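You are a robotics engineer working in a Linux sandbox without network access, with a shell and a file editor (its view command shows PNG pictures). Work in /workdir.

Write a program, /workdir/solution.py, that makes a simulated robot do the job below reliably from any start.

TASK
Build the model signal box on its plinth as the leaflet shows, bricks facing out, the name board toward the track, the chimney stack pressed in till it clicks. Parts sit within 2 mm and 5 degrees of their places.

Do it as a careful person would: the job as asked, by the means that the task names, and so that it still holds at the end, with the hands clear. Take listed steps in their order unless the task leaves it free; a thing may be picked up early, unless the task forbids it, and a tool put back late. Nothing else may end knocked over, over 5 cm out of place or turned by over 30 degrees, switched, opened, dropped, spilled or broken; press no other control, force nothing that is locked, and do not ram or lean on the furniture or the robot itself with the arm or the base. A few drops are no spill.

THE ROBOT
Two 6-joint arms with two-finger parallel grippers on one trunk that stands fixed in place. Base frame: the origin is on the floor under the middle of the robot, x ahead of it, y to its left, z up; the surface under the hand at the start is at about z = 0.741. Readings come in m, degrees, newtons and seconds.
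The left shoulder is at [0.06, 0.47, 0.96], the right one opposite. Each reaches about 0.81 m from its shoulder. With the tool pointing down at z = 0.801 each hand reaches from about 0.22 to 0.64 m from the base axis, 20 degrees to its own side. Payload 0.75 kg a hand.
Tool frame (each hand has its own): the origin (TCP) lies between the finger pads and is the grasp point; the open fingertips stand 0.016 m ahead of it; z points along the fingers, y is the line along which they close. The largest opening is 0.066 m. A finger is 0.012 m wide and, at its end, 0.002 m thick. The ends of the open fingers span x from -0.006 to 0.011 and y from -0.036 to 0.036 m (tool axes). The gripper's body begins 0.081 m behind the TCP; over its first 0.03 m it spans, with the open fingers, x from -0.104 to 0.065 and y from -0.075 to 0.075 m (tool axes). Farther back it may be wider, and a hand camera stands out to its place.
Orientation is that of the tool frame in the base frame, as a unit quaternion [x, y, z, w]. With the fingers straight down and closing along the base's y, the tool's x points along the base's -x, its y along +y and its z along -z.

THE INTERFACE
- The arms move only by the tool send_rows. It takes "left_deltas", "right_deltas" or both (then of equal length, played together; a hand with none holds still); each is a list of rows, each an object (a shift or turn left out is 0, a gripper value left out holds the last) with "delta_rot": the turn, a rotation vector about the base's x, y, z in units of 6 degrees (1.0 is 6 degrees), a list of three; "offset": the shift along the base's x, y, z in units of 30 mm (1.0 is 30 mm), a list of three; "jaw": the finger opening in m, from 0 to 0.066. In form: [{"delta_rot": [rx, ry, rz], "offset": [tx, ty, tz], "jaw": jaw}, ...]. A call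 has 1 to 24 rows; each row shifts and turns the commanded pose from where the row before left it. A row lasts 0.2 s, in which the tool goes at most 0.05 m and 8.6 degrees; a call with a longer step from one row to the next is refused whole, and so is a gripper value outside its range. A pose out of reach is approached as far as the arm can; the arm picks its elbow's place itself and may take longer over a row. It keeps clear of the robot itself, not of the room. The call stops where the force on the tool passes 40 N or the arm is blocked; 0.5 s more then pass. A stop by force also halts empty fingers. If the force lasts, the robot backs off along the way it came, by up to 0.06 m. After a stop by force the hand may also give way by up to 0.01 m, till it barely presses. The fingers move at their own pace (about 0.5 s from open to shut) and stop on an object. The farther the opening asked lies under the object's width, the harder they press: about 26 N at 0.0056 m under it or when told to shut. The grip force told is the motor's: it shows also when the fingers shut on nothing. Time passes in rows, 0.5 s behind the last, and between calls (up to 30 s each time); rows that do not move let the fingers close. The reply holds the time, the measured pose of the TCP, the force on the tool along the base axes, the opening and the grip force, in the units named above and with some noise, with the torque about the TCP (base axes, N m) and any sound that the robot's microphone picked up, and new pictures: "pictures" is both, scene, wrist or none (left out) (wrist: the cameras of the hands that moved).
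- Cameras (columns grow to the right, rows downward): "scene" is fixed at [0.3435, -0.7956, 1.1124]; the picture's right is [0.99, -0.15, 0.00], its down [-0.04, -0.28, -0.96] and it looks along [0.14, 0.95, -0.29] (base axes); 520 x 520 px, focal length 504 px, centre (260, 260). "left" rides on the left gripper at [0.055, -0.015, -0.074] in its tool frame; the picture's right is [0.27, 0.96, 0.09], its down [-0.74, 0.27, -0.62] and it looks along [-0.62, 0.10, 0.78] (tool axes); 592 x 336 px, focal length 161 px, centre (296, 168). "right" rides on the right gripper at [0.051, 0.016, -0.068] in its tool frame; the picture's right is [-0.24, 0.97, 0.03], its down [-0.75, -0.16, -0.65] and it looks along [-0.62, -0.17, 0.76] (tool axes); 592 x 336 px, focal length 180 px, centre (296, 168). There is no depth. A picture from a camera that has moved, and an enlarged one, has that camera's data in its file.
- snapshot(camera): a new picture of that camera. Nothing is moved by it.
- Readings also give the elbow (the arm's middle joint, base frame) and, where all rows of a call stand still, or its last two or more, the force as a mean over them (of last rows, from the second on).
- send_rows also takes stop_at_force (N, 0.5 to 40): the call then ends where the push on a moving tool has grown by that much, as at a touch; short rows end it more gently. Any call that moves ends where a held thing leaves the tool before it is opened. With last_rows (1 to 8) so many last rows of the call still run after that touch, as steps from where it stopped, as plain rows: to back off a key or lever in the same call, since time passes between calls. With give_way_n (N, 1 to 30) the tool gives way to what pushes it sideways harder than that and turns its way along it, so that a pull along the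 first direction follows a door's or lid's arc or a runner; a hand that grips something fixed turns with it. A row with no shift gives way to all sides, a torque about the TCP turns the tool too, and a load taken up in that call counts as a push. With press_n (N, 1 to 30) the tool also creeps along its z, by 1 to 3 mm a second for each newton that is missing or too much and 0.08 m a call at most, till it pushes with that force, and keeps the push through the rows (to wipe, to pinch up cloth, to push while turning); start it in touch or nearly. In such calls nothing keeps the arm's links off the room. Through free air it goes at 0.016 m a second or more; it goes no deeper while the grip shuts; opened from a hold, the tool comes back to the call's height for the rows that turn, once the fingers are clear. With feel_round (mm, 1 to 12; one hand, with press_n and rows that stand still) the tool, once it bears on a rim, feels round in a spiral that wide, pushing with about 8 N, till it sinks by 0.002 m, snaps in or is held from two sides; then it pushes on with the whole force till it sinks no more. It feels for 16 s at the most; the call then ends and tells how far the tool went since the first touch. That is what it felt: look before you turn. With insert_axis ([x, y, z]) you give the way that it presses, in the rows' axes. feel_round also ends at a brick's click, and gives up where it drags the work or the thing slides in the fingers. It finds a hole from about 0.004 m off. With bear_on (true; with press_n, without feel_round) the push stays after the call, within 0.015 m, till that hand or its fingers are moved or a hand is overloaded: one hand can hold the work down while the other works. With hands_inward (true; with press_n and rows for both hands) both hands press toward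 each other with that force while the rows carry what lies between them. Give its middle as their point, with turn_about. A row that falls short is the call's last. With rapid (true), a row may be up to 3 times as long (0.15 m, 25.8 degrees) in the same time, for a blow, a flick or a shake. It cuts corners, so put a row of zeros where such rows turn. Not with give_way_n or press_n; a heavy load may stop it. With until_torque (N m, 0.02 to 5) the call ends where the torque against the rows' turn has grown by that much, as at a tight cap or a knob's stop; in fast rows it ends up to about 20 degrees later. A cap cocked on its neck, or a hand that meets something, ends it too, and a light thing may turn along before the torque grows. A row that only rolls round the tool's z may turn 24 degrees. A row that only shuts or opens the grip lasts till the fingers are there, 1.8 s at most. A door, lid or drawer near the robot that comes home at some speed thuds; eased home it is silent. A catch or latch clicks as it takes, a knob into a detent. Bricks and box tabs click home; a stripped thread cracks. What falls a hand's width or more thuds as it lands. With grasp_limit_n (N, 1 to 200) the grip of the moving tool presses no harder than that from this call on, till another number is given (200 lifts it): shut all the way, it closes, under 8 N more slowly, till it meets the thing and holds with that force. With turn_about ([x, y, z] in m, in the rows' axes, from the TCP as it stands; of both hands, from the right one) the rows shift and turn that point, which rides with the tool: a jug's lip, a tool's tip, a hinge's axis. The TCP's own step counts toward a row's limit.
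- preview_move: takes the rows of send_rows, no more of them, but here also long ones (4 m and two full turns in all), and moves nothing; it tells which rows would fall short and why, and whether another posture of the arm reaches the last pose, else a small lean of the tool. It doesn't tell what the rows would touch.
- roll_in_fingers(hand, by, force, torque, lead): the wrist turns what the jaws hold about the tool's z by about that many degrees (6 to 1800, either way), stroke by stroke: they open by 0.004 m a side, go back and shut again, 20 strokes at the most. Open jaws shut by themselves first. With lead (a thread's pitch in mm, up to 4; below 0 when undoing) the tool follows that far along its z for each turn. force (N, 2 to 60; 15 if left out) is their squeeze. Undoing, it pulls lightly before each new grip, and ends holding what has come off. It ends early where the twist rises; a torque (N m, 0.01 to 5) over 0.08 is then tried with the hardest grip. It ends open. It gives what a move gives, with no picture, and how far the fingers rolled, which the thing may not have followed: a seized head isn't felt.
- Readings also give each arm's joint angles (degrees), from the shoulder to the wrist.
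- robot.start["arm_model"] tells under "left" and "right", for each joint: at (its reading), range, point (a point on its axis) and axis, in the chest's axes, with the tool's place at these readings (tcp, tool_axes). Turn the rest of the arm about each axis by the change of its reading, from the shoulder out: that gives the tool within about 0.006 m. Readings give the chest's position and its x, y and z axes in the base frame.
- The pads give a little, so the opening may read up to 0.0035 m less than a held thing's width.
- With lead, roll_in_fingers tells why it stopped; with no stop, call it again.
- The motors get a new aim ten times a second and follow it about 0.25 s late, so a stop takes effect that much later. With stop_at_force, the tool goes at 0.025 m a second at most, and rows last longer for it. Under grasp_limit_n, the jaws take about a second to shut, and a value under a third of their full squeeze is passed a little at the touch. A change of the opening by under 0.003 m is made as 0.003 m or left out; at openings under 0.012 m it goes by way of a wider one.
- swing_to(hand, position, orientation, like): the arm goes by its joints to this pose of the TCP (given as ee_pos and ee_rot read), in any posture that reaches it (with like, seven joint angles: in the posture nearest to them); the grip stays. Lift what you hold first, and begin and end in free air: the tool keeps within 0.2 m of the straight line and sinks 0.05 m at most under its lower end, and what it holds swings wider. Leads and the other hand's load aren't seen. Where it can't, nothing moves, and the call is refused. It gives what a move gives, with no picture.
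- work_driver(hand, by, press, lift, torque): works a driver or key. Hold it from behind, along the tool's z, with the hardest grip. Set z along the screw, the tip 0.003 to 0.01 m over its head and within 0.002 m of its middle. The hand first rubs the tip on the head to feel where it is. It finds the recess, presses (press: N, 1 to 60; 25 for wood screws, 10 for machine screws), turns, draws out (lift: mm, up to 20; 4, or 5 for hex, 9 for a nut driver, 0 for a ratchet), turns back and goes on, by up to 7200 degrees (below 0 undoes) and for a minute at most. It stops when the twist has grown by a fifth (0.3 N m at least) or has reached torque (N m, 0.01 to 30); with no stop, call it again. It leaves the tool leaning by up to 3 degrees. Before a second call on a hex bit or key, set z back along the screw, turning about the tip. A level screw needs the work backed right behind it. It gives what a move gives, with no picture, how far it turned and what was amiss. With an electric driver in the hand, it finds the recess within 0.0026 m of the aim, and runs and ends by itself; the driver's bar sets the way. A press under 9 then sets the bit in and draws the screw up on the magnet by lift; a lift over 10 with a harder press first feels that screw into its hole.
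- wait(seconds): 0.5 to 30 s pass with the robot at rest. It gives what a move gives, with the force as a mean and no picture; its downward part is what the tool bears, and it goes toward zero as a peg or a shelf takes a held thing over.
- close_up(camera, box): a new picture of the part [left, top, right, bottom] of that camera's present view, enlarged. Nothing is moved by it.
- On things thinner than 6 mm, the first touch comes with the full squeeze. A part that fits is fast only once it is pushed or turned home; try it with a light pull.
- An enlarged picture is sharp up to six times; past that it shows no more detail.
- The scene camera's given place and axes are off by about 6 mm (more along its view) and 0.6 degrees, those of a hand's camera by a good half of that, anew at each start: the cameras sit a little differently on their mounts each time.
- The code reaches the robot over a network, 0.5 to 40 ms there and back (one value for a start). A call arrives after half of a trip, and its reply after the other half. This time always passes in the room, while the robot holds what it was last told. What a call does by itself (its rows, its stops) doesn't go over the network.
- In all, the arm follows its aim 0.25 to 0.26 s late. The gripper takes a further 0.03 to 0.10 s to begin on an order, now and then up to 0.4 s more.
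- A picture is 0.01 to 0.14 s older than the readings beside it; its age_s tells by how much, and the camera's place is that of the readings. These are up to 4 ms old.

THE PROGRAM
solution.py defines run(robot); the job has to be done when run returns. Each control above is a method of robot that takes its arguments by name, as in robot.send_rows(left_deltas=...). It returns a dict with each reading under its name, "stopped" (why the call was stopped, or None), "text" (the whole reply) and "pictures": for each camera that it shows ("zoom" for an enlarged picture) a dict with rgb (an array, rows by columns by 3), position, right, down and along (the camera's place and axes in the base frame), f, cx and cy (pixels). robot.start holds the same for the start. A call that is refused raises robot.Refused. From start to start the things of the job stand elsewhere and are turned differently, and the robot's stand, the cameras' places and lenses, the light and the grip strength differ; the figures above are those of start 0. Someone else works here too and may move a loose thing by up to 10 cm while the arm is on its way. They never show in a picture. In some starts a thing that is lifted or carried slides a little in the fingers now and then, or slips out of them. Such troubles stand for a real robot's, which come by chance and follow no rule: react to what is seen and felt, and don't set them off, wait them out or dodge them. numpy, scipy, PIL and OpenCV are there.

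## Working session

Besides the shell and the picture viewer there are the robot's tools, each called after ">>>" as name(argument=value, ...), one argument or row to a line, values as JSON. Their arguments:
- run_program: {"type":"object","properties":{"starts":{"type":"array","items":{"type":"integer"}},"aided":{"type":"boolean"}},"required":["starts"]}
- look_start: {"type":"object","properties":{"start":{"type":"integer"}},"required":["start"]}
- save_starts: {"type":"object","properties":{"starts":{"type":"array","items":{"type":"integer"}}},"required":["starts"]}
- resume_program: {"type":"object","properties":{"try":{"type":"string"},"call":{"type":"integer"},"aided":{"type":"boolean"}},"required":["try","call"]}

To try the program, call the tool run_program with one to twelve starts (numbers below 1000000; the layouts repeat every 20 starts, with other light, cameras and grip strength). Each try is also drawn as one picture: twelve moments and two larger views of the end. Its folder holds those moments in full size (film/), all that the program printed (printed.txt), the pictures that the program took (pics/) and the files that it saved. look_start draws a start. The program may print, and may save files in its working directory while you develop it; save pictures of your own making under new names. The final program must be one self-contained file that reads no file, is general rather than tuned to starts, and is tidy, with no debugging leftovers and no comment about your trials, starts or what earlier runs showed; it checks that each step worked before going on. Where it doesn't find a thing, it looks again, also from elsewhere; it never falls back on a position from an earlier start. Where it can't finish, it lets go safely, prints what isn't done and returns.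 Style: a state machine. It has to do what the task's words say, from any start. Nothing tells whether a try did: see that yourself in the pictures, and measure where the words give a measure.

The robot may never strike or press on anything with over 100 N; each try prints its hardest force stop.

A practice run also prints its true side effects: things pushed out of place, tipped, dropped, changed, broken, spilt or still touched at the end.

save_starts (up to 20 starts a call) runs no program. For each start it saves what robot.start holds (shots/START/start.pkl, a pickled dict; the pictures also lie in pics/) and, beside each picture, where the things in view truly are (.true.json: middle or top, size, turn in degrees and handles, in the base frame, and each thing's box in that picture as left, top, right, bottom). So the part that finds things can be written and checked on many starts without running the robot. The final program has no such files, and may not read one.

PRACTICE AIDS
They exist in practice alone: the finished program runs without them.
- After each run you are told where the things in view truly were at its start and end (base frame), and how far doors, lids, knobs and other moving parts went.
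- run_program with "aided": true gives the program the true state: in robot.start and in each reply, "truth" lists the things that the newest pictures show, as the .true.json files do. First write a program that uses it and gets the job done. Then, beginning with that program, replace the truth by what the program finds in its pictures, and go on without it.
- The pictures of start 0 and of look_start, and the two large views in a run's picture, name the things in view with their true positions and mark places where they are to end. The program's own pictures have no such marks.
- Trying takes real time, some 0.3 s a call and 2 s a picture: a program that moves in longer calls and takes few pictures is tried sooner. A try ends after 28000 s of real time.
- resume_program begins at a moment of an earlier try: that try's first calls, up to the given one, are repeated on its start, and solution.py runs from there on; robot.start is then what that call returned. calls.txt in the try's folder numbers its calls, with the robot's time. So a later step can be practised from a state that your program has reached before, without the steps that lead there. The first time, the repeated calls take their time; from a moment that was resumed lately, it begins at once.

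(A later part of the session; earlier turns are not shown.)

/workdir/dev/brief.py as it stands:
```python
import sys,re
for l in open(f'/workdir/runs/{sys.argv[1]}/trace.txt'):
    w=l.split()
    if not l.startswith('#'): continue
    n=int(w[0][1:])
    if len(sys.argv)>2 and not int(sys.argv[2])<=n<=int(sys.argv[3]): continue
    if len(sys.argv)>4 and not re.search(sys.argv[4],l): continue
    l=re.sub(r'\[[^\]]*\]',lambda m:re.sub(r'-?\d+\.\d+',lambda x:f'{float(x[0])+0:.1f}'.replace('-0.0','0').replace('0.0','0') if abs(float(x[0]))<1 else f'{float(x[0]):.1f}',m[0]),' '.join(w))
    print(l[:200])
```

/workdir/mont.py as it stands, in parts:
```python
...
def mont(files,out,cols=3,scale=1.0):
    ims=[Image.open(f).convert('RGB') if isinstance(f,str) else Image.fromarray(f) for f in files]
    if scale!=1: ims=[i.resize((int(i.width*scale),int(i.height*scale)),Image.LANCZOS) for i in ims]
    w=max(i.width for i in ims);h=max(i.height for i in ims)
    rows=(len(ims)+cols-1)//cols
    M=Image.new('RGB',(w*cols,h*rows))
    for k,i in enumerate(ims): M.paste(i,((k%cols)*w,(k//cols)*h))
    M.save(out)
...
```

View /workdir/runs/015_start19/film.png

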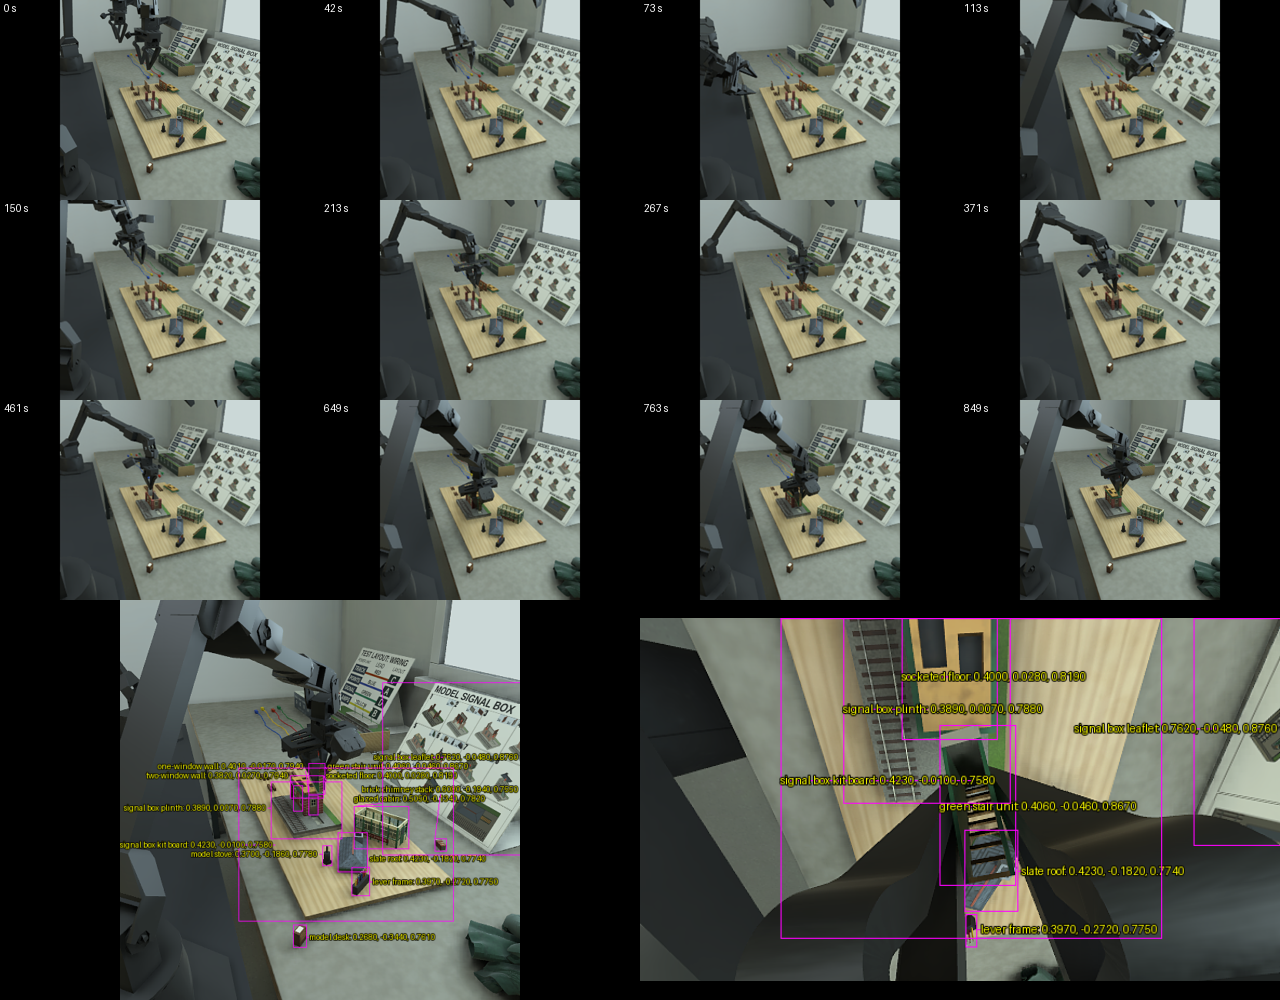

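```bash
cd /workdir && python dev/brief.py 015_start19 90 310 | cut -c1-170 | head -190
```

```text
#91 scene 0.71 [-7.7 -1.2 14.6 -0.2 0.2 -0.1]
#91 ===== flue wall left 0.63 (1, 1) lean 7.50 [-0.8 0 28.4]
#95 refine flue wall 0.57 41.63 [0.5 -1.3 0.1 -0.3 1.1 0]
#97 lower 28 [0.8 -0.8 -0.8 0.2 0 0.3] lag [0 0 0 -0.1 -0.1 0.2]
#98 refine flue wall 0.66 87.37 [-0.5 -0.2 -0.1 0.2 1.2 -0.1]
#100 lower 16 [-0.1 -0.9 -1.4 -0.1 -0.2 0] lag [0 0 0 -0.1 0.1 0.3]
#101 lower 6 [-0.2 -0.3 0.3 0 -0.3 -0.2] lag [0 0 0 -0.2 0.2 0.4]
#102 lower 0 [-0.8 0.8 -1.8 0.1 0.3 0] lag [0 0 0 -0.2 0.2 0.4]
#103 closed 2.20 3.16 24.00
#105 lifted 2.20
#106 measure 0.95 39.86 [1.0 1.8 -0.8 0.4 0.1 -0.3] doubt 0.61
#106 grip vs plan [-0.2 0 -2.3 0.2 0.2 -0.2]
#109 go [0.5 -2.3 66.0 -5.6 2.0 0.3] low [0.4 -2.2] depths [-19.8 -20.1 -22.8 -23.1] err [1.7 -0.9 -0.2] Fz 4.30
#110 go [-0.4 -1.4 58.1 -6.0 2.0 0.4] low [-0.4 -1.1] depths [-11.9 -12.2 -14.8 -15.1] err [0.9 0.1 -0.1] Fz 4.50
#112 slid 0.73 [0 0.3 0] reg 0.98 [0.8 0 -0.4] 0.76 [0.1 0.3 -0.1]
#112 measure 0.90 106.82 [-0.2 0.1 -0.4 0.1 -0.6 0] doubt 0.17
#112 SEEN [0.1 -2.2 58.0 -6.2 1.3 0.4] low [0.1 -1.9] depths [-12.4 -12.7 -14.2 -14.5] Fz 4.50
#113 go [-2.7 -0.9 55.1 -6.0 2.1 0.2] low [-2.7 -0.9] depths [-8.8 -9.1 -11.9 -12.2] err [-1.4 0.5 0.9] Fz 0.60
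#114 go [0.2 -1.2 49.2 -5.9 2.0 0.6] low [0.1 -0.9] depths [-3.0 -3.4 -5.9 -6.3] err [1.5 0.2 -2.5] Fz 0.20
#115 go [0.5 -1.4 49.0 -5.9 1.8 0.7] low [0.5 -1.0] depths [-3.0 -3.3 -5.6 -6.0] err [1.8 0.1 -0.7] Fz 0.10
#116 go [-1.6 -1.2 48.5 -5.9 2.1 0.4] low [-1.7 -1.0] depths [-2.2 -2.6 -5.3 -5.6] err [-0.4 0.2 0.3] Fz -0.10
#117 go [-3.1 -1.2 43.4 -6.1 2.2 0.2] low [-3.1 -1.2] depths [3.0 2.6 -0.2 -0.5] err [-1.8 0.2 1.9] Fz 4.80
#118 go [-2.8 -1.3 43.1 -6.4 2.5 0.5] low [-2.9 -1.1] depths [3.5 3.1 -0.2 -0.5] err [-2.9 -1.1 3.2] Fz -1.90
#119 go [0.9 0 41.7 -6.2 2.1 0.4] low [0.8 0.1] depths [4.6 4.2 1.5 1.2] err [-0.4 -1.0 1.8] Fz -1.90
#121 slid 0.83 [0.3 0.1 0.1] reg 0.97 [0.7 0.2 -0.5] 0.77 [0.1 0.3 -0.1]
#121 measure 0.88 109.30 [0.1 0 0 0.2 0.1 0.2] doubt 0.16
#121 SEEN [0.6 -0.1 41.6 -6.4 2.3 0.1] low [0.6 -0.2] depths [4.8 4.5 1.5 1.1] Fz -1.90
#122 go [0.4 -0.4 37.4 0.4 0.1 0.1] low [0.4 -0.3] depths [7.3 7.3 7.1 7.2] err [0.4 -0.4 -0.2] Fz -1.30
#124 slid 0.86 [0.2 0 0] reg 0.98 [0.7 0 -0.5] 0.78 [0 0 -0.1]
#124 measure 0.89 102.53 [0 0 0.1 -0.3 -0.2 -0.2] doubt 0.15
#124 SEEN [0.1 -0.2 37.3 0.7 0 0.1] low [0.1 -0.1] depths [7.2 7.3 7.2 7.3] Fz -1.30
#125 go [-0.6 -0.3 28.0 0.1 0 -0.1] low [-0.6 -0.4] depths [16.6 16.6 16.5 16.5] err [-0.6 -0.3 0.7] Fz 3.40
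#127 slid 0.83 [-0.4 0 0] reg 0.97 [0.6 0.2 -0.4] 0.79 [0.1 0.3 -0.1]
#127 measure 0.88 93.67 [0 0 0.1 0 0 0] doubt 0.16
#127 SEEN [0 -0.2 28.1 0.1 0 -0.1] low [0 -0.3] depths [16.4 16.4 16.5 16.5] Fz 3.40
#128 go [-0.2 -0.3 18.9 -0.1 -0.2 -0.2] low [-0.2 -0.4] depths [25.6 25.6 25.8 25.8] err [-0.2 -0.3 0.8] Fz 3.70
#130 slid 0.84 [-0.5 -0.3 -0.2] reg 0.96 [0.5 0.3 -0.6] 0.78 [0 0.1 -0.1]
#130 measure 0.86 84.10 [-0.1 0 -0.2 0.1 -0.2 -0.1] doubt 0.17
#130 SEEN [0.4 0.1 18.9 -0.1 -0.3 0.1] low [0.4 0.2] depths [25.5 25.5 26.0 26.0] Fz 3.70
#131 go [-0.1 -0.1 14.9 0 -0.1 0] low [-0.1 -0.1] depths [29.6 29.6 29.7 29.7] err [-0.1 -0.1 0.9] Fz 4.20
#133 slid 0.81 [-0.3 0 0] reg 0.94 [0.7 0.3 -0.6] 0.78 [0 0.1 0.1]
#133 measure 0.84 77.49 [0 0 0.2 0 0.1 0] doubt 0.18
#133 SEEN [0 -0.3 14.7 0 0 0] low [0 -0.3] depths [29.9 29.9 29.9 29.9] Fz 4.20
#138 TRUTH flue wall [-0.6 0.2 -0.2] 0
#138 ===== two-window wall left 0.63 (1, -1) lean 7.50 [0.8 0 28.4]
#141 refine two-window wall 0.84 81.01 [1.1 0.1 0.1 0.1 0.4 -0.1]
#143 lower 28 [0.4 -2.2 1.7 -0.1 -0.3 -0.3] lag [0 0 0 0.2 0.2 -0.2]
#144 refine two-window wall 0.85 137.32 [0.1 -0.2 0.5 -1.3 -0.6 0]
#146 lower 16 [0.6 -0.9 0.9 0.1 0.1 0.1] lag [0 0 0 0.1 0 -0.1]
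#147 lower 6 [0.3 -0.9 1.2 -0.3 0 -0.1] lag [0 0 0 0.3 -0.1 -0.2]
#148 lower 0 [-1.4 0.3 -1.4 -0.1 0.2 0] lag [0 0 0 0.3 -0.1 -0.2]
#149 closed 2.20 3.16 24.30
#151 lifted 2.20
#152 measure 0.91 45.30 [0.1 0 0.7 0.2 -0.6 -0.1] doubt 0.53
#152 grip vs plan [0.6 0 -1.2 0.2 -0.7 0]
#154 go [-3.6 0.9 64.0 5.9 2.5 -0.6] low [-3.7 0.6] depths [-17.4 -17.8 -21.1 -21.4] err [-2.4 -0.5 -2.2] Fz 3.60
#155 go [0.4 0.7 56.4 5.8 1.6 -0.4] low [0.3 0.5] depths [-10.4 -10.8 -12.8 -13.1] err [1.6 -0.8 -1.9] Fz 3.40
#157 slid 0.75 [0.1 0 -0.1] reg 0.96 [0.4 0.2 -0.4] 0.76 [0 0 0.1]
#157 measure 0.83 144.06 [-0.1 0 0.2 0.2 -0.3 0] doubt 0.14
#157 SEEN [-0.1 1.0 55.7 6.1 1.9 -0.2] low [-0.1 1.0] depths [-9.6 -9.9 -12.4 -12.7] Fz 3.40
#158 go [-1.7 2.0 53.5 6.1 1.9 -0.3] low [-1.7 1.9] depths [-7.4 -7.7 -10.2 -10.5] err [-0.4 0.6 -0.7] Fz 2.70
#159 go [0.1 1.5 53.8 6.1 1.4 -0.5] low [0.1 1.3] depths [-8.0 -8.3 -10.1 -10.4] err [1.4 0.1 2.1] Fz 2.40
#160 go [-1.1 3.2 52.0 6.3 1.9 -0.5] low [-1.1 3.0] depths [-5.9 -6.2 -8.6 -8.9] err [0.2 1.8 2.3] Fz 1.20
#161 go [-1.8 1.1 48.7 5.9 1.9 -0.4] low [-1.8 0.9] depths [-2.6 -2.9 -5.4 -5.7] err [-0.5 -0.3 0.5] Fz 3.90
#162 go [-1.5 0.9 43.3 6.0 2.0 -0.6] low [-1.5 0.5] depths [2.9 2.6 0 -0.3] err [-0.2 -0.6 1.8] Fz 5.40
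#163 go [-0.3 0.6 40.0 6.0 2.2 -0.5] low [-0.3 0.3] depths [6.3 6.0 3.2 2.9] err [-0.3 0.3 0] Fz 2.00
#165 slid 0.80 [-0.1 0 0] reg 0.94 [0.3 0.3 -0.7] 0.76 [0 0.1 0]
#165 measure 0.81 151.46 [-0.1 0 -0.3 0 -0.9 -0.1] doubt 0.17
#165 SEEN [-0.9 0.6 40.1 5.9 3.1 -0.3] low [-1.0 0.4] depths [6.9 6.6 2.4 2.1] Fz 2.00
#166 go [-0.7 -0.4 36.1 0 -0.1 0.1] low [-0.7 -0.3] depths [8.4 8.4 8.5 8.5] err [-0.7 -0.4 0] Fz 1.60
#168 slid 0.81 [-0.1 -0.1 0] reg 0.93 [0.5 0.3 -0.8] 0.76 [0.1 0.2 -0.1]
#168 measure 0.84 147.38 [0.1 0 0.2 0.1 0.5 0] doubt 0.15
#168 SEEN [-0.2 -0.2 35.8 0.2 -0.6 0] low [-0.2 -0.2] depths [8.4 8.4 9.2 9.2] Fz 1.60
#169 go [-0.5 0 27.1 -0.1 -0.2 -0.1] low [-0.5 0] depths [17.3 17.3 17.6 17.6] err [-0.5 0 1.3] Fz 1.90
#171 slid 0.81 [-0.1 0 0] reg 0.92 [0.5 0.2 -0.7] 0.76 [0 0.1 -0.1]
#171 measure 0.83 138.97 [0.1 0.1 0.1 -0.1 0.2 0] doubt 0.14
#171 SEEN [-0.2 -0.1 27.1 -0.2 -0.3 0] low [-0.2 -0.1] depths [17.2 17.2 17.7 17.8] Fz 1.90
#172 go [-0.5 -0.3 17.4 -0.1 0.2 0.1] low [-0.5 -0.3] depths [27.4 27.4 27.1 27.1] err [-0.5 -0.3 0.3] Fz 4.40
#174 slid 0.82 [-0.1 0 0] reg 0.93 [0.5 0.2 -0.7] 0.77 [0 0 0]
#174 measure 0.83 132.80 [0 0 0 0 -0.1 0.1] doubt 0.15
#174 SEEN [-0.4 -0.2 17.4 -0.1 0.2 0] low [-0.4 -0.2] depths [27.4 27.4 27.1 27.1] Fz 4.40
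#175 go [-0.5 -0.5 14.3 -0.3 0.2 0.1] low [-0.5 -0.5] depths [30.4 30.5 30.2 30.2] err [-0.5 -0.5 0.3] Fz 3.80
#177 slid 0.82 [-0.1 0 0] reg 0.93 [0.7 0.2 -0.6] 0.77 [0 0.1 0]
#177 measure 0.82 129.26 [0 0 -0.1 0.2 0 0] doubt 0.17
#177 SEEN [-0.4 -0.2 14.5 -0.1 0.2 0] low [-0.4 -0.2] depths [30.3 30.3 29.9 29.9] Fz 3.80
#182 TRUTH two-window wall [-0.6 -1.4 -0.2] 0
#182 ===== one-window wall left 2.22 (-1, 1) lean 7.50 [0.8 0 33.1]
#185 refine one-window wall 0.70 65.84 [1.3 -1.2 0.2 0.4 0 -0.5]
#187 lower 28 [-0.3 -0.5 0.2 0 0.4 -0.3] lag [0 0 0 0.6 0.1 -0.6]
#188 refine one-window wall 0.67 99.64 [0.3 -0.2 0.1 -0.5 -0.4 -0.6]
#190 lower 16 [0 -0.4 -0.7 0.2 0.4 0] lag [0 0 0 0.6 -0.2 -0.6]
#191 lower 6 [-0.2 -0.3 0.1 0.1 -0.2 0.1] lag [0 0 0 0.5 -0.2 -0.4]
#192 lower 0 [0.6 -0.5 0.5 0.2 -0.3 -0.1] lag [0 0 0 0.5 -0.2 -0.4]
#193 closed 2.20 3.16 24.20
#195 lifted 2.20
#196 measure 0.77 45.42 [0.3 0.1 -0.1 0.5 -0.1 0.3] doubt 0.41
#196 grip vs plan [0.3 0.1 -0.8 0.3 -0.2 0.1]
#199 go [1.8 -0.4 68.0 -6.2 -6.2 -1.3] low [2.0 -0.2] depths [-21.7 -22.0 -24.8 -25.2] err [0.7 1.0 1.8] Fz 3.90
#200 go [2.3 -2.0 60.3 -6.4 -6.4 -1.6] low [2.5 -1.7] depths [-13.9 -14.3 -17.1 -17.4] err [1.1 -0.5 2.1] Fz 5.00
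#202 slid 0.73 [-0.1 -0.1 0] reg 0.81 [0.2 0.2 -0.8] 0.75 [0.1 0.2 0]
#202 measure 0.83 113.20 [0.1 -0.1 -0.5 0 0.2 0.2] doubt 0.10
#202 SEEN [2.6 -1.6 59.9 -6.3 -6.5 -1.7] low [2.8 -1.2] depths [-13.5 -13.8 -16.8 -17.1] Fz 5.00
#203 go [1.6 -1.4 54.1 -6.0 -6.0 -1.1] low [1.7 -1.2] depths [-7.9 -8.2 -10.9 -11.2] err [0.5 0.1 -0.1] Fz 0.20
#204 go [1.6 -1.8 52.5 -6.0 -5.8 -1.2] low [1.7 -1.6] depths [-6.3 -6.6 -9.2 -9.6] err [0.4 -0.3 0.8] Fz 4.90
#205 go [1.9 -1.7 52.0 -6.1 -5.7 -1.3] low [2.0 -1.4] depths [-5.8 -6.1 -8.7 -9.0] err [0.7 -0.2 2.3] Fz 0.10
#206 go [2.0 0.1 45.2 -5.6 -5.8 -1.2] low [2.1 0.3] depths [1.0 0.7 -1.9 -2.2] err [0.8 1.5 -3.0] Fz 1.30
#207 go [2.1 -1.3 44.4 -6.0 -6.0 -1.3] low [2.2 -1.0] depths [1.9 1.5 -1.1 -1.4] err [0.9 0.2 2.9] Fz 2.20
#208 go [2.1 -1.3 43.5 -6.5 -6.2 -1.5] low [2.2 -1.0] depths [2.8 2.4 -0.3 -0.7] err [2.2 -1.0 3.6] Fz -0.20
#209 go [-0.1 -0.5 42.7 -6.5 -6.2 -0.9] low [0 -0.4] depths [3.6 3.3 0.5 0.2] err [1.2 -1.4 2.7] Fz -1.70
#210 go [-2.0 1.2 40.6 -6.3 -6.0 -0.9] low [-1.9 1.3] depths [5.7 5.3 2.7 2.4] err [0.5 -1.0 0.6] Fz -5.10
#212 slid 0.72 [-1.6 0.9 -0.4] reg 0.79 [0.5 0.4 -0.7] 0.76 [0.2 0.4 -0.2]
#212 measure 0.78 107.94 [0.1 0 -0.6 -0.7 0.3 -0.3] doubt 0.10
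#212 SEEN [0 0 41.3 -7.0 -6.4 -0.3] low [0.1 0] depths [5.1 4.7 1.9 1.5] Fz -5.10
#214 go [0.3 -0.5 36.8 -0.4 -0.3 -0.1] low [0.3 -0.5] depths [7.8 7.8 7.7 7.7] err [0.3 -0.5 -0.5] Fz -2.50
#216 slid 0.79 [0.7 -0.7 0.1] reg 0.88 [0.4 0.3 -0.7] 0.76 [0 0.1 -0.1]
#216 measure 0.80 99.07 [-0.1 0 0.3 0.5 -0.1 0.3] doubt 0.12
#216 SEEN [-0.5 0.6 36.6 0.2 -0.2 -0.4] low [-0.5 0.7] depths [8.1 8.1 8.0 8.0] Fz -2.50
#217 go [-0.1 -0.1 26.5 -0.1 0.1 0.1] low [-0.1 -0.1] depths [18.1 18.1 18.1 18.1] err [-0.1 -0.1 -0.1] Fz 2.10
#219 slid 0.78 [0 0.1 0] reg 0.84 [0.2 0.4 -0.7] 0.76 [0 0.1 -0.1]
#219 measure 0.69 87.12 [0.1 0 -0.1 0.3 0.3 -0.1] doubt 0.20
#219 SEEN [0 0.1 26.6 0.1 -0.2 0.2] low [0 0.1] depths [18.0 18.1 17.9 17.9] Fz 2.10
#220 go [-0.5 -0.2 13.8 -0.1 0.2 -0.2] low [-0.5 -0.2] depths [30.7 30.7 30.8 30.8] err [-0.5 -0.2 -2.8] Fz 3.50
#222 slid 0.77 [-0.1 -0.1 0] reg 0.86 [0.3 0.5 -0.7] 0.76 [0.1 0.1 0]
#222 measure 0.69 69.87 [0.1 0 0.1 0.3 0.7 -0.1] doubt 0.23
#222 SEEN [0.2 0.1 13.8 0.2 -0.5 -0.1] low [0.2 0.1] depths [30.9 31.0 30.7 30.7] Fz 3.50
#227 TRUTH one-window wall [1.8 -0.1 -0.2] 0
#227 ===== door wall left 0.96 (1, -1) lean 0.00 [0 0 33.0]
#230 refine door wall 0.69 56.89 [6.3 -0.5 0 -0.6 0.2 -0.1]
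#232 lower 28 [0.2 -0.2 -1.8 0.3 0.4 0] lag [0 0 0 -0.1 -0.1 0]
#233 refine door wall 0.53 105.22 [0.6 -0.1 -0.2 -0.4 -3.2 -0.6]
#235 lower 16 [0.2 -0.7 2.0 0.1 -0.3 0.1] lag [0 0 0 -0.3 -0.2 0.2]
#236 lower 6 [-0.2 -0.1 -1.5 0.2 0.1 0] lag [0 0 0 -0.4 -0.1 0.3]
#237 lower 0 [-0.4 0 -0.3 0.2 0.1 0] lag [0 0 0 -0.4 -0.1 0.3]
#238 closed 4.00 3.16 24.00
#240 lifted 4.00
#241 measure 0.50 80.37 [-1.0 -2.0 0.8 1.6 -1.9 0.5] doubt 0.56
#241 grip vs plan [-0.8 0.4 -0.6 1.3 -1.8 0.3]
#243 go [-2.0 1.5 67.7 6.3 6.0 -1.5] low [-2.1 1.2] depths [-21.4 -21.7 -24.4 -24.7] err [-0.8 0 1.4] Fz 5.50
#244 go [-1.8 1.4 59.1 6.5 6.1 -1.6] low [-1.9 1.1] depths [-12.8 -13.2 -15.9 -16.2] err [-0.6 -0.1 0.9] Fz 4.60
#246 slid 0.73 [-0.7 0.2 -0.3] reg 0.89 [0.2 -0.1 -0.5] 0.72 [0 -0.3 0.3]
#246 measure 0.75 140.45 [-0.5 0.4 -2.0 -0.1 2.6 -0.1] doubt 0.11
#246 SEEN [-1.9 1.4 60.7 6.7 8.8 -1.0] low [-2.1 1.3] depths [-13.8 -14.1 -18.1 -18.4] Fz 4.60
#247 go [1.5 2.2 53.0 6.1 5.4 -1.3] low [1.4 2.0] depths [-6.9 -7.3 -9.7 -10.0] err [2.7 0.8 -1.2] Fz -0.10
#248 go [-0.1 1.0 50.1 6.0 5.5 -1.4] low [-0.2 0.8] depths [-4.0 -4.3 -6.7 -7.0] err [1.0 -0.4 -1.6] Fz 3.80
#249 go [-1.2 0.6 50.2 5.8 5.8 -1.4] low [-1.4 0.3] depths [-4.0 -4.4 -6.9 -7.2] err [-0.1 -0.9 0.5] Fz 0.60
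#250 go [-1.3 0.9 48.0 5.8 5.8 -1.4] low [-1.4 0.6] depths [-1.9 -2.2 -4.7 -5.0] err [-0.1 -0.6 -0.2] Fz 3.40
#251 go [-1.4 2.1 43.2 6.3 5.7 -1.4] low [-1.5 1.8] depths [3.0 2.7 0.2 -0.2] err [-0.2 0.7 1.7] Fz 9.80
#252 go [-0.8 0.7 41.7 6.2 6.0 -1.5] low [-0.9 0.4] depths [4.5 4.2 1.5 1.2] err [-0.9 0.4 1.8] Fz -2.20
#254 slid 0.77 [-0.2 0 0] reg 0.86 [0.2 0 -0.3] 0.73 [0 0 0]
#254 measure 0.75 132.00 [-0.1 0 -0.7 0.3 -0.4 0] doubt 0.11
#254 SEEN [-0.1 0.3 42.5 5.9 5.5 -1.5] low [-0.3 0.1] depths [3.6 3.3 0.8 0.5] Fz -2.20
#255 go [0 -0.2 39.5 0.4 0 0.1] low [0 -0.1] depths [5.1 5.1 5.1 5.1] err [0 -0.2 0.9] Fz -0.80
#257 slid 0.74 [-0.1 0.1 0.1] reg 0.84 [0.1 0.1 -0.2] 0.75 [0 0.3 -0.1]
#257 measure 0.75 121.21 [0 0 1.0 0.6 0.3 0.2] doubt 0.11
#257 SEEN [0 -0.7 38.5 -0.4 0.4 -0.2] low [-0.1 -0.7] depths [6.2 6.2 6.0 6.0] Fz -0.80
#258 go [-0.5 0.2 30.7 0.1 0.1 -0.4] low [-0.5 0.1] depths [13.9 13.9 13.9 13.9] err [-0.5 0.2 2.2] Fz 5.20
#260 slid 0.74 [0 0 0] reg 0.84 [0 0.2 -0.3] 0.75 [0 0.2 0]
#260 measure 0.76 112.92 [0 -0.1 0 0.2 0.1 -0.1] doubt 0.10
#260 SEEN [-0.5 -0.1 30.6 -0.1 0.1 -0.3] low [-0.5 -0.1] depths [14.1 14.1 14.0 14.0] Fz 5.20
#261 go [-0.1 0.2 23.5 0.4 -0.1 0.1] low [-0.1 0.2] depths [21.0 21.0 21.1 21.1] err [-0.1 0.2 3.0] Fz 5.40
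#263 slid 0.74 [0 0.1 0] reg 0.84 [0.2 0.2 -0.4] 0.74 [0.1 0.2 0]
#263 measure 0.69 99.16 [0 0 -0.1 0.5 0.1 0] doubt 0.12
#263 SEEN [-0.4 -0.2 23.6 -0.1 0 0.1] low [-0.4 -0.2] depths [21.0 21.0 21.0 21.0] Fz 5.40
#264 go [-0.5 0.1 14.9 0.2 -0.2 -0.5] low [-0.5 0] depths [29.7 29.7 29.8 29.8] err [-0.5 0.1 0.9] Fz 4.50
#266 slid 0.76 [-0.2 0 0] reg 0.84 [0.2 0.3 -0.1] 0.75 [0 0.1 0]
#266 measure 0.76 79.30 [0 0 0 0 0 -0.1] doubt 0.15
#266 SEEN [-0.2 -0.1 15.1 0.2 -0.2 -0.2] low [-0.3 -0.1] depths [29.4 29.4 29.5 29.5] Fz 4.50
#271 TRUTH door wall [-0.9 0.9 -0.2] 0
#271 ===== floor left 1.63 (1, -1) lean 15.00 [1.6 0 1.6]
#275 refine floor 0.97 196.25 [0.2 0 -1.4 0.3 0.2 -0.4]
#277 lower 28 [0.9 -0.5 0.9 -0.5 -0.2 -0.3] lag [0 0 0 0.1 0.2 -0.4]
#278 refine floor 0.90 378.77 [0.1 -0.1 -0.4 -0.3 -0.2 0]
#280 lower 16 [-0.1 0.1 2.2 -0.1 -0.1 -0.1] lag [0 0 0 0.1 0.1 -0.4]
#281 lower 6 [-0.7 -0.6 -0.6 -0.2 0.4 0] lag [0 0 0 0.3 0 -0.5]
#282 lower 0 [-0.4 -0.4 0.1 -0.2 0.1 0.2] lag [0 0 0 0.3 0 -0.5]
#283 closed 43.70 44.59 24.40
#285 lifted 43.40
#286 measure 0.96 172.86 [1.4 1.8 -0.2 -0.2 -0.1 0] doubt 0.08
#286 grip vs plan [0 0.1 -0.5 -0.1 -0.1 0]
#288 go [-1.1 2.3 28.2 3.7 1.8 -0.3] low [-1.2 2.1] depths [-20.5 -22.4 -22.8 -24.7] err [1.0 0.1 0.4] Fz 3.40
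#289 go [-2.3 3.5 20.2 4.2 1.8 0.4] low [-2.2 3.8] depths [-12.4 -14.6 -14.8 -16.9] err [-0.1 1.3 0.5] Fz 4.00
#291 slid 0.73 [0.2 0.2 0] reg 0.97 [1.0 -0.2 -0.5] 0.75 [0.1 0.3 -0.1]
#291 measure 0.91 338.98 [0 0 -0.1 0.6 0.1 0.2] doubt 0.04
#291 SEEN [-2.3 4.3 19.8 4.8 1.9 0.3] low [-2.3 4.6] depths [-11.8 -14.2 -14.3 -16.7] Fz 4.00
#292 go [-2.6 2.8 16.3 4.3 1.9 0] low [-2.6 2.9] depths [-8.4 -10.6 -10.9 -13.0] err [-0.5 0.6 0.6] Fz 2.50
#293 go [-2.3 2.9 13.5 4.3 1.5 -0.1] low [-2.4 2.9] depths [-5.9 -8.0 -7.9 -10.0] err [-0.2 0.7 0.3] Fz 1.80
#294 go [-3.7 2.0 9.7 3.9 1.9 0] low [-3.7 2.1] depths [-1.9 -3.9 -4.5 -6.4] err [-1.5 -0.2 -1.5] Fz 0.80
#295 go [-2.3 2.6 8.5 4.0 1.7 0] low [-2.3 2.7] depths [-0.8 -2.8 -3.1 -5.0] err [-0.1 0.4 -1.2] Fz 2.80
#296 go [-2.2 2.2 4.9 4.1 1.7 -0.1] low [-2.3 2.1] depths [2.8 0.8 0.6 -1.4] err [-0.1 0 3.0] Fz 6.00
#297 go [-0.2 1.4 2.8 4.2 1.6 -0.1] low [-0.2 1.4] depths [4.9 2.8 2.8 0.7] err [-0.2 1.4 2.4] Fz 4.30
```

```bash
cd /workdir && cat mont.py && python -c "
from mont import mont
d='runs/015_start13/'
mont([d+f'v0{n}_held.jpg' for n in (278,306,320,334)],'/tmp/a.png',2,0.85)" && python dev/brief.py 015_start13 258 345 | cut -c1-160 | head -90
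```

```text
import sys
from PIL import Image
def mont(files,out,cols=3,scale=1.0):
    ims=[Image.open(f).convert('RGB') if isinstance(f,str) else Image.fromarray(f) for f in files]
    if scale!=1: ims=[i.resize((int(i.width*scale),int(i.height*scale)),Image.LANCZOS) for i in ims]
    w=max(i.width for i in ims);h=max(i.height for i in ims)
    rows=(len(ims)+cols-1)//cols
    M=Image.new('RGB',(w*cols,h*rows))
    for k,i in enumerate(ims): M.paste(i,((k%cols)*w,(k//cols)*h))
    M.save(out)
if __name__=='__main__':
    mont(sys.argv[4:],sys.argv[1],int(sys.argv[2]),float(sys.argv[3]))
#258 TRUTH one-window wall [1.5 -1.0 1.0] 0
#258 ===== door wall left 1.17 (-1, -1) lean 7.50 [-0.8 0 29.3]
#262 refine door wall 0.82 50.04 [1.6 0.4 -0.1 0.1 -0.2 0.5]
#264 lower 28 [-1.4 0.1 0.3 -0.1 0.6 0.3] lag [0 0 0 0.3 -0.6 -0.5]
#265 refine door wall 0.77 110.48 [0.2 -1.3 0 0.3 0.2 -0.7]
#267 lower 16 [-2.2 0.9 -1.3 0.1 0.2 0] lag [0 0 0 0.3 -0.5 -0.5]
#268 lower 6 [-0.4 0.1 0.5 0 0 -0.1] lag [0 0 0 0.3 -0.5 -0.6]
#269 lower 0 [0.3 0.1 -0.6 -0.2 -0.3 -0.2] lag [0 0 0 0.3 -0.5 -0.6]
#270 closed 3.80 3.24 32.70
#272 lifted 3.80
#273 measure 0.92 43.99 [1.7 -1.1 -2.0 -1.6 0.3 0.3] doubt 0.93
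#273 grip vs plan [1.7 -0.8 -2.9 -2.0 0.2 0.2]
#275 go [-0.5 3.3 68.6 6.1 -5.6 1.5] low [-0.4 3.0] depths [-21.3 -21.6 -24.1 -24.5] err [-1.7 1.8 1.2] Fz 3.90
#276 go [2.7 1.4 58.0 6.1 -6.2 1.4] low [2.8 1.1] depths [-10.5 -10.8 -13.7 -14.0] err [1.5 -0.1 -1.4] Fz 4.20
#278 slid 0.76 [-0.1 -0.1 0] reg 0.71 [0.4 0 -0.3] 0.80 [0.1 0.3 -0.1]
#278 measure 0.91 95.16 [-0.2 0 -0.3 -0.3 0.3 0.2] doubt 0.09
#278 SEEN [2.5 1.4 58.0 5.7 -6.4 1.2] low [2.6 1.1] depths [-10.5 -10.8 -13.8 -14.1] Fz 4.20
#279 go [0.8 1.4 57.1 6.0 -5.8 1.5] low [1.0 1.1] depths [-9.8 -10.1 -12.8 -13.1] err [-0.3 0 1.8] Fz -3.10
#280 go [1.5 1.1 51.6 5.9 -5.8 1.6] low [1.6 0.7] depths [-4.2 -4.6 -7.2 -7.5] err [0.3 -0.4 -1.3] Fz 3.90
#281 go [0.8 1.7 49.5 6.1 -5.7 1.4] low [1.0 1.4] depths [-2.2 -2.5 -5.1 -5.4] err [-0.3 0.2 -1.4] Fz 4.40
#282 go [1.7 1.3 48.7 6.1 -5.9 1.3] low [1.8 1.1] depths [-1.3 -1.7 -4.4 -4.7] err [0.5 -0.1 -0.6] Fz -1.20
#283 go [1.5 1.9 45.3 6.0 -5.7 1.4] low [1.7 1.6] depths [2.0 1.7 -0.9 -1.2] err [0.4 0.4 2.8] Fz 9.60
#284 go [1.1 2.2 45.3 6.1 -5.6 1.4] low [1.2 1.9] depths [2.0 1.7 -0.9 -1.2] err [1.2 2.0 4.3] Fz 11.10
#285 go [-0.6 2.4 44.3 6.6 -5.5 1.6] low [-0.5 2.1] depths [3.0 2.6 0.1 -0.2] err [0.7 3.3 3.3] Fz 6.70
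#286 go [-2.0 1.2 42.7 6.3 -5.5 0.9] low [-1.9 1.1] depths [4.6 4.2 1.8 1.4] err [0.6 3.4 1.7] Fz 1.60
#288 slid 0.78 [-0.3 0.2 -0.1] reg 0.73 [0.1 0 0] 0.80 [-0.1 0.2 -0.1]
#288 measure 0.90 91.33 [0.2 0.3 0.4 -0.8 3.6 0.7] doubt 0.10
#288 SEEN [0.5 0.2 42.9 5.5 -8.9 0.1] low [0.7 0.3] depths [5.2 4.8 0.7 0.3] Fz 1.60
#288 ENTER FAILED
#289 go [-1.0 3.7 69.2 6.0 -5.5 1.1] low [-0.8 3.5] depths [-22.0 -22.3 -24.8 -25.1] err [-2.1 2.2 1.9] Fz -3.70
#290 go [0.5 1.7 60.0 5.9 -5.6 1.2] low [0.7 1.5] depths [-12.7 -13.0 -15.5 -15.9] err [-0.7 0.2 0.6] Fz 4.10
#292 slid 0.80 [0 -0.2 0] reg 0.74 [0.1 0 0] 0.82 [0 0.1 -0.1]
#292 measure 0.89 92.58 [0.1 -0.1 -0.1 0.2 0 0] doubt 0.10
#292 SEEN [0.7 2.1 60.1 6.2 -5.5 1.2] low [0.8 1.9] depths [-12.8 -13.1 -15.6 -16.0] Fz 4.10
#293 go [1.4 1.2 54.4 5.9 -6.0 1.3] low [1.5 1.0] depths [-7.0 -7.3 -10.0 -10.4] err [0.2 -0.2 -1.0] Fz 4.00
#294 go [1.1 1.5 53.6 5.9 -6.0 1.3] low [1.2 1.2] depths [-6.2 -6.5 -9.2 -9.6] err [-0.1 0 0.7] Fz 3.00
#295 go [0.6 1.8 52.2 6.1 -5.9 1.4] low [0.8 1.6] depths [-4.8 -5.1 -7.8 -8.2] err [-0.5 0.4 1.3] Fz 5.30
#296 go [0.9 2.5 49.9 6.0 -5.4 1.4] low [1.0 2.3] depths [-2.7 -3.0 -5.5 -5.8] err [-0.3 1.1 0.6] Fz 3.60
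#297 go [0.8 2.9 48.2 6.4 -5.4 1.2] low [0.9 2.7] depths [-1.0 -1.3 -3.8 -4.1] err [-0.3 1.5 5.7] Fz 11.00
#298 go [0.2 4.0 48.1 6.8 -5.3 1.1] low [0.3 3.9] depths [-0.9 -1.3 -3.6 -4.0] err [0.3 3.8 7.1] Fz 11.60
#299 go [-0.5 3.2 48.0 6.7 -5.5 0.6] low [-0.4 3.1] depths [-0.8 -1.2 -3.6 -3.9] err [0.8 4.2 7.0] Fz 8.90
#300 go [-1.1 3.0 48.0 6.8 -5.3 1.1] low [-1.0 2.9] depths [-0.7 -1.1 -3.4 -3.8] err [1.4 5.2 6.9] Fz 8.50
#302 slid 0.77 [-0.5 0.6 -0.2] reg 0.74 [-0.2 0.1 0.1] 0.80 [-0.1 0.2 0]
#302 measure 0.90 92.23 [-0.1 0.1 0.1 -0.1 -0.1 0] doubt 0.10
#302 SEEN [-0.6 2.2 48.0 6.6 -5.3 1.3] low [-0.5 2.0] depths [-0.8 -1.1 -3.5 -3.9] Fz 8.50
#302 ENTER FAILED
#303 go [1.1 2.4 68.7 6.2 -5.5 1.7] low [1.2 2.0] depths [-21.4 -21.7 -24.2 -24.6] err [-0.1 0.9 1.3] Fz -7.90
#304 go [0.5 2.9 62.1 6.2 -5.5 1.6] low [0.6 2.6] depths [-14.8 -15.2 -17.7 -18.0] err [-0.7 1.4 2.8] Fz 3.80
#306 slid 0.78 [0.1 -0.3 0.1] reg 0.73 [0.2 0 -0.2] 0.83 [-0.1 -0.6 0.4]
#306 measure 0.89 94.44 [0.1 0 0.1 0.2 0 0] doubt 0.09
#306 SEEN [0.1 3.5 61.7 6.5 -5.5 1.5] low [0.2 3.2] depths [-14.4 -14.8 -17.2 -17.6] Fz 3.80
#307 go [0.1 1.4 55.1 6.1 -5.8 1.4] low [0.3 1.1] depths [-7.7 -8.1 -10.7 -11.1] err [-1.0 -0.1 -0.3] Fz 3.60
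#308 go [0.7 0.8 53.5 6.1 -5.8 1.4] low [0.8 0.6] depths [-6.2 -6.5 -9.1 -9.5] err [-0.5 -0.6 0.7] Fz 3.20
#309 go [-0.1 1.4 52.2 6.2 -5.6 1.3] low [0.1 1.1] depths [-4.9 -5.2 -7.8 -8.1] err [-1.2 -0.1 1.4] Fz 4.60
#310 go [1.4 2.3 50.0 6.2 -5.7 1.3] low [1.5 2.0] depths [-2.7 -3.0 -5.6 -6.0] err [0.2 0.8 0.7] Fz 4.30
#311 go [0.9 4.0 47.7 6.6 -5.6 1.2] low [1.1 3.8] depths [-0.4 -0.8 -3.3 -3.6] err [-0.2 2.6 5.2] Fz 9.90
#312 go [0.4 4.4 47.8 6.6 -5.5 0.7] low [0.5 4.3] depths [-0.5 -0.9 -3.3 -3.7] err [0.6 4.1 6.8] Fz 11.20
#313 go [-0.6 4.2 47.6 6.7 -5.4 0.9] low [-0.5 4.0] depths [-0.3 -0.7 -3.1 -3.5] err [0.7 5.1 6.6] Fz 11.10
#314 go [-0.8 3.5 47.9 6.4 -5.6 0.7] low [-0.7 3.4] depths [-0.6 -1.0 -3.5 -3.8] err [1.8 5.6 6.9] Fz 8.20
#316 slid 0.76 [-0.4 0.4 -0.1] reg 0.74 [0.2 0 -0.4] 0.79 [-0.1 -0.5 0.2]
#316 measure 0.86 94.45 [0 -0.1 -0.3 0.5 -0.3 0] doubt 0.10
#316 SEEN [-0.4 3.4 48.1 7.0 -5.3 0.8] low [-0.3 3.3] depths [-0.8 -1.2 -3.5 -3.9] Fz 8.20
#316 ENTER FAILED
#317 go [1.2 2.6 67.6 6.2 -5.6 1.1] low [1.3 2.4] depths [-20.3 -20.6 -23.1 -23.5] err [0 1.2 0.2] Fz -8.00
#318 go [-0.1 4.2 60.5 6.4 -5.5 1.3] low [0 4.0] depths [-13.2 -13.6 -16.0 -16.4] err [-1.3 2.8 1.1] Fz 4.30
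#320 slid 0.76 [0.1 0 0] reg 0.75 [0.2 -0.2 -0.6] 0.78 [-0.4 -2.3 0.9]
#320 measure 0.90 98.08 [0.3 0.1 0.4 0 0 -0.3] doubt 0.09
#320 SEEN [-0.1 4.5 59.8 6.4 -5.6 1.7] low [0.1 4.2] depths [-12.5 -12.8 -15.4 -15.7] Fz 4.30
#321 go [2.0 2.3 54.5 5.8 -6.2 1.2] low [2.2 2.1] depths [-7.0 -7.4 -10.2 -10.5] err [0.8 0.9 -0.9] Fz 3.30
#322 go [0.3 1.8 54.9 6.0 -5.7 1.6] low [0.5 1.5] depths [-7.6 -8.0 -10.6 -10.9] err [-0.9 0.4 2.1] Fz -3.40
#323 go [1.1 1.1 50.6 6.1 -5.7 1.6] low [1.3 0.8] depths [-3.3 -3.6 -6.2 -6.5] err [-0.1 -0.3 -0.3] Fz 3.70
#324 go [1.9 1.5 48.9 5.9 -5.9 1.3] low [2.1 1.3] depths [-1.5 -1.9 -4.6 -4.9] err [0.7 0.1 -0.4] Fz 2.30
#325 go [1.7 1.1 44.5 5.9 -6.0 1.5] low [1.9 0.8] depths [3.0 2.6 -0.1 -0.5] err [0.5 -0.3 1.9] Fz 4.20
#326 go [-0.1 0.9 44.5 6.1 -6.0 1.5] low [0.1 0.7] depths [2.8 2.5 -0.2 -0.6] err [0 0.7 3.5] Fz 0.00
#327 go [-0.3 0.8 43.5 6.1 -5.7 1.1] low [-0.1 0.6] depths [3.8 3.5 0.9 0.5] err [1.0 1.8 2.5] Fz -1.50
#328 go [-0.2 1.0 43.4 6.3 -6.1 1.1] low [0 0.8] depths [4.0 3.7 0.9 0.6] err [2.3 3.1 2.4] Fz -2.20
#330 slid 0.70 [0.4 0.3 0] reg 0.82 [0.3 -0.1 -1.6] 0.69 [-0.3 -0.8 0.5]
#330 measure 0.90 88.80 [0 0 -0.7 -0.5 -0.1 0.3] doubt 0.11
#330 SEEN [-0.7 0.3 43.1 5.9 -6.2 0.8] low [-0.4 0.2] depths [4.3 4.0 1.2 0.9] Fz -2.20
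#332 go [-0.4 0.1 37.4 -0.2 -0.6 0.1] low [-0.1 0.1] depths [8.4 8.4 8.2 8.2] err [-0.4 0.1 -1.7] Fz 1.90
#334 slid 0.58 [2.2 -0.2 0] reg 0.66 [-0.8 0.4 -4.2] 0.61 [-0.1 0.2 0.1]
#334 measure 0.82 81.97 [-1.6 -0.1 -1.6 0.5 0.7 0.8] doubt 0.12
#334 SEEN [-2.4 -0.2 36.6 0.1 -0.8 -0.9] low [-1.7 0.1] depths [9.3 9.3 8.9 8.9] Fz 1.90
#335 go [-2.2 -0.3 32.2 0 -0.7 0] low [-1.5 -0.2] depths [13.7 13.7 13.4 13.4] err [-2.2 -0.3 -0.4] Fz 4.20
#337 slid 0.50 [3.0 -0.6 0] reg 0.54 [0.1 -0.7 -2.7] 0.55 [-0.6 -0.7 -0.6]
#337 measure 0.81 74.21 [0.4 0 0.1 0.1 0.1 -0.1] doubt 0.19
#337 SEEN [-4.7 1.4 33.3 0.3 -0.6 0.1] low [-2.7 1.5] depths [12.6 12.5 12.3 12.2] Fz 4.20
#338 go [-1.1 -1.1 27.5 -0.1 -2.0 2.2] low [1.0 -1.4] depths [18.6 18.6 17.6 17.6] err [-1.1 -1.1 -1.8] Fz 3.30
#340 slid 0.41 [0 1.3 -0.9] reg 0.41 [1.6 -1.0 -3.5] 0.46 [0 0.1 -0.2]
#340 measure 0.86 58.54 [2.1 -0.6 -1.0 -0.1 -0.2 -0.1] doubt 0.26
```

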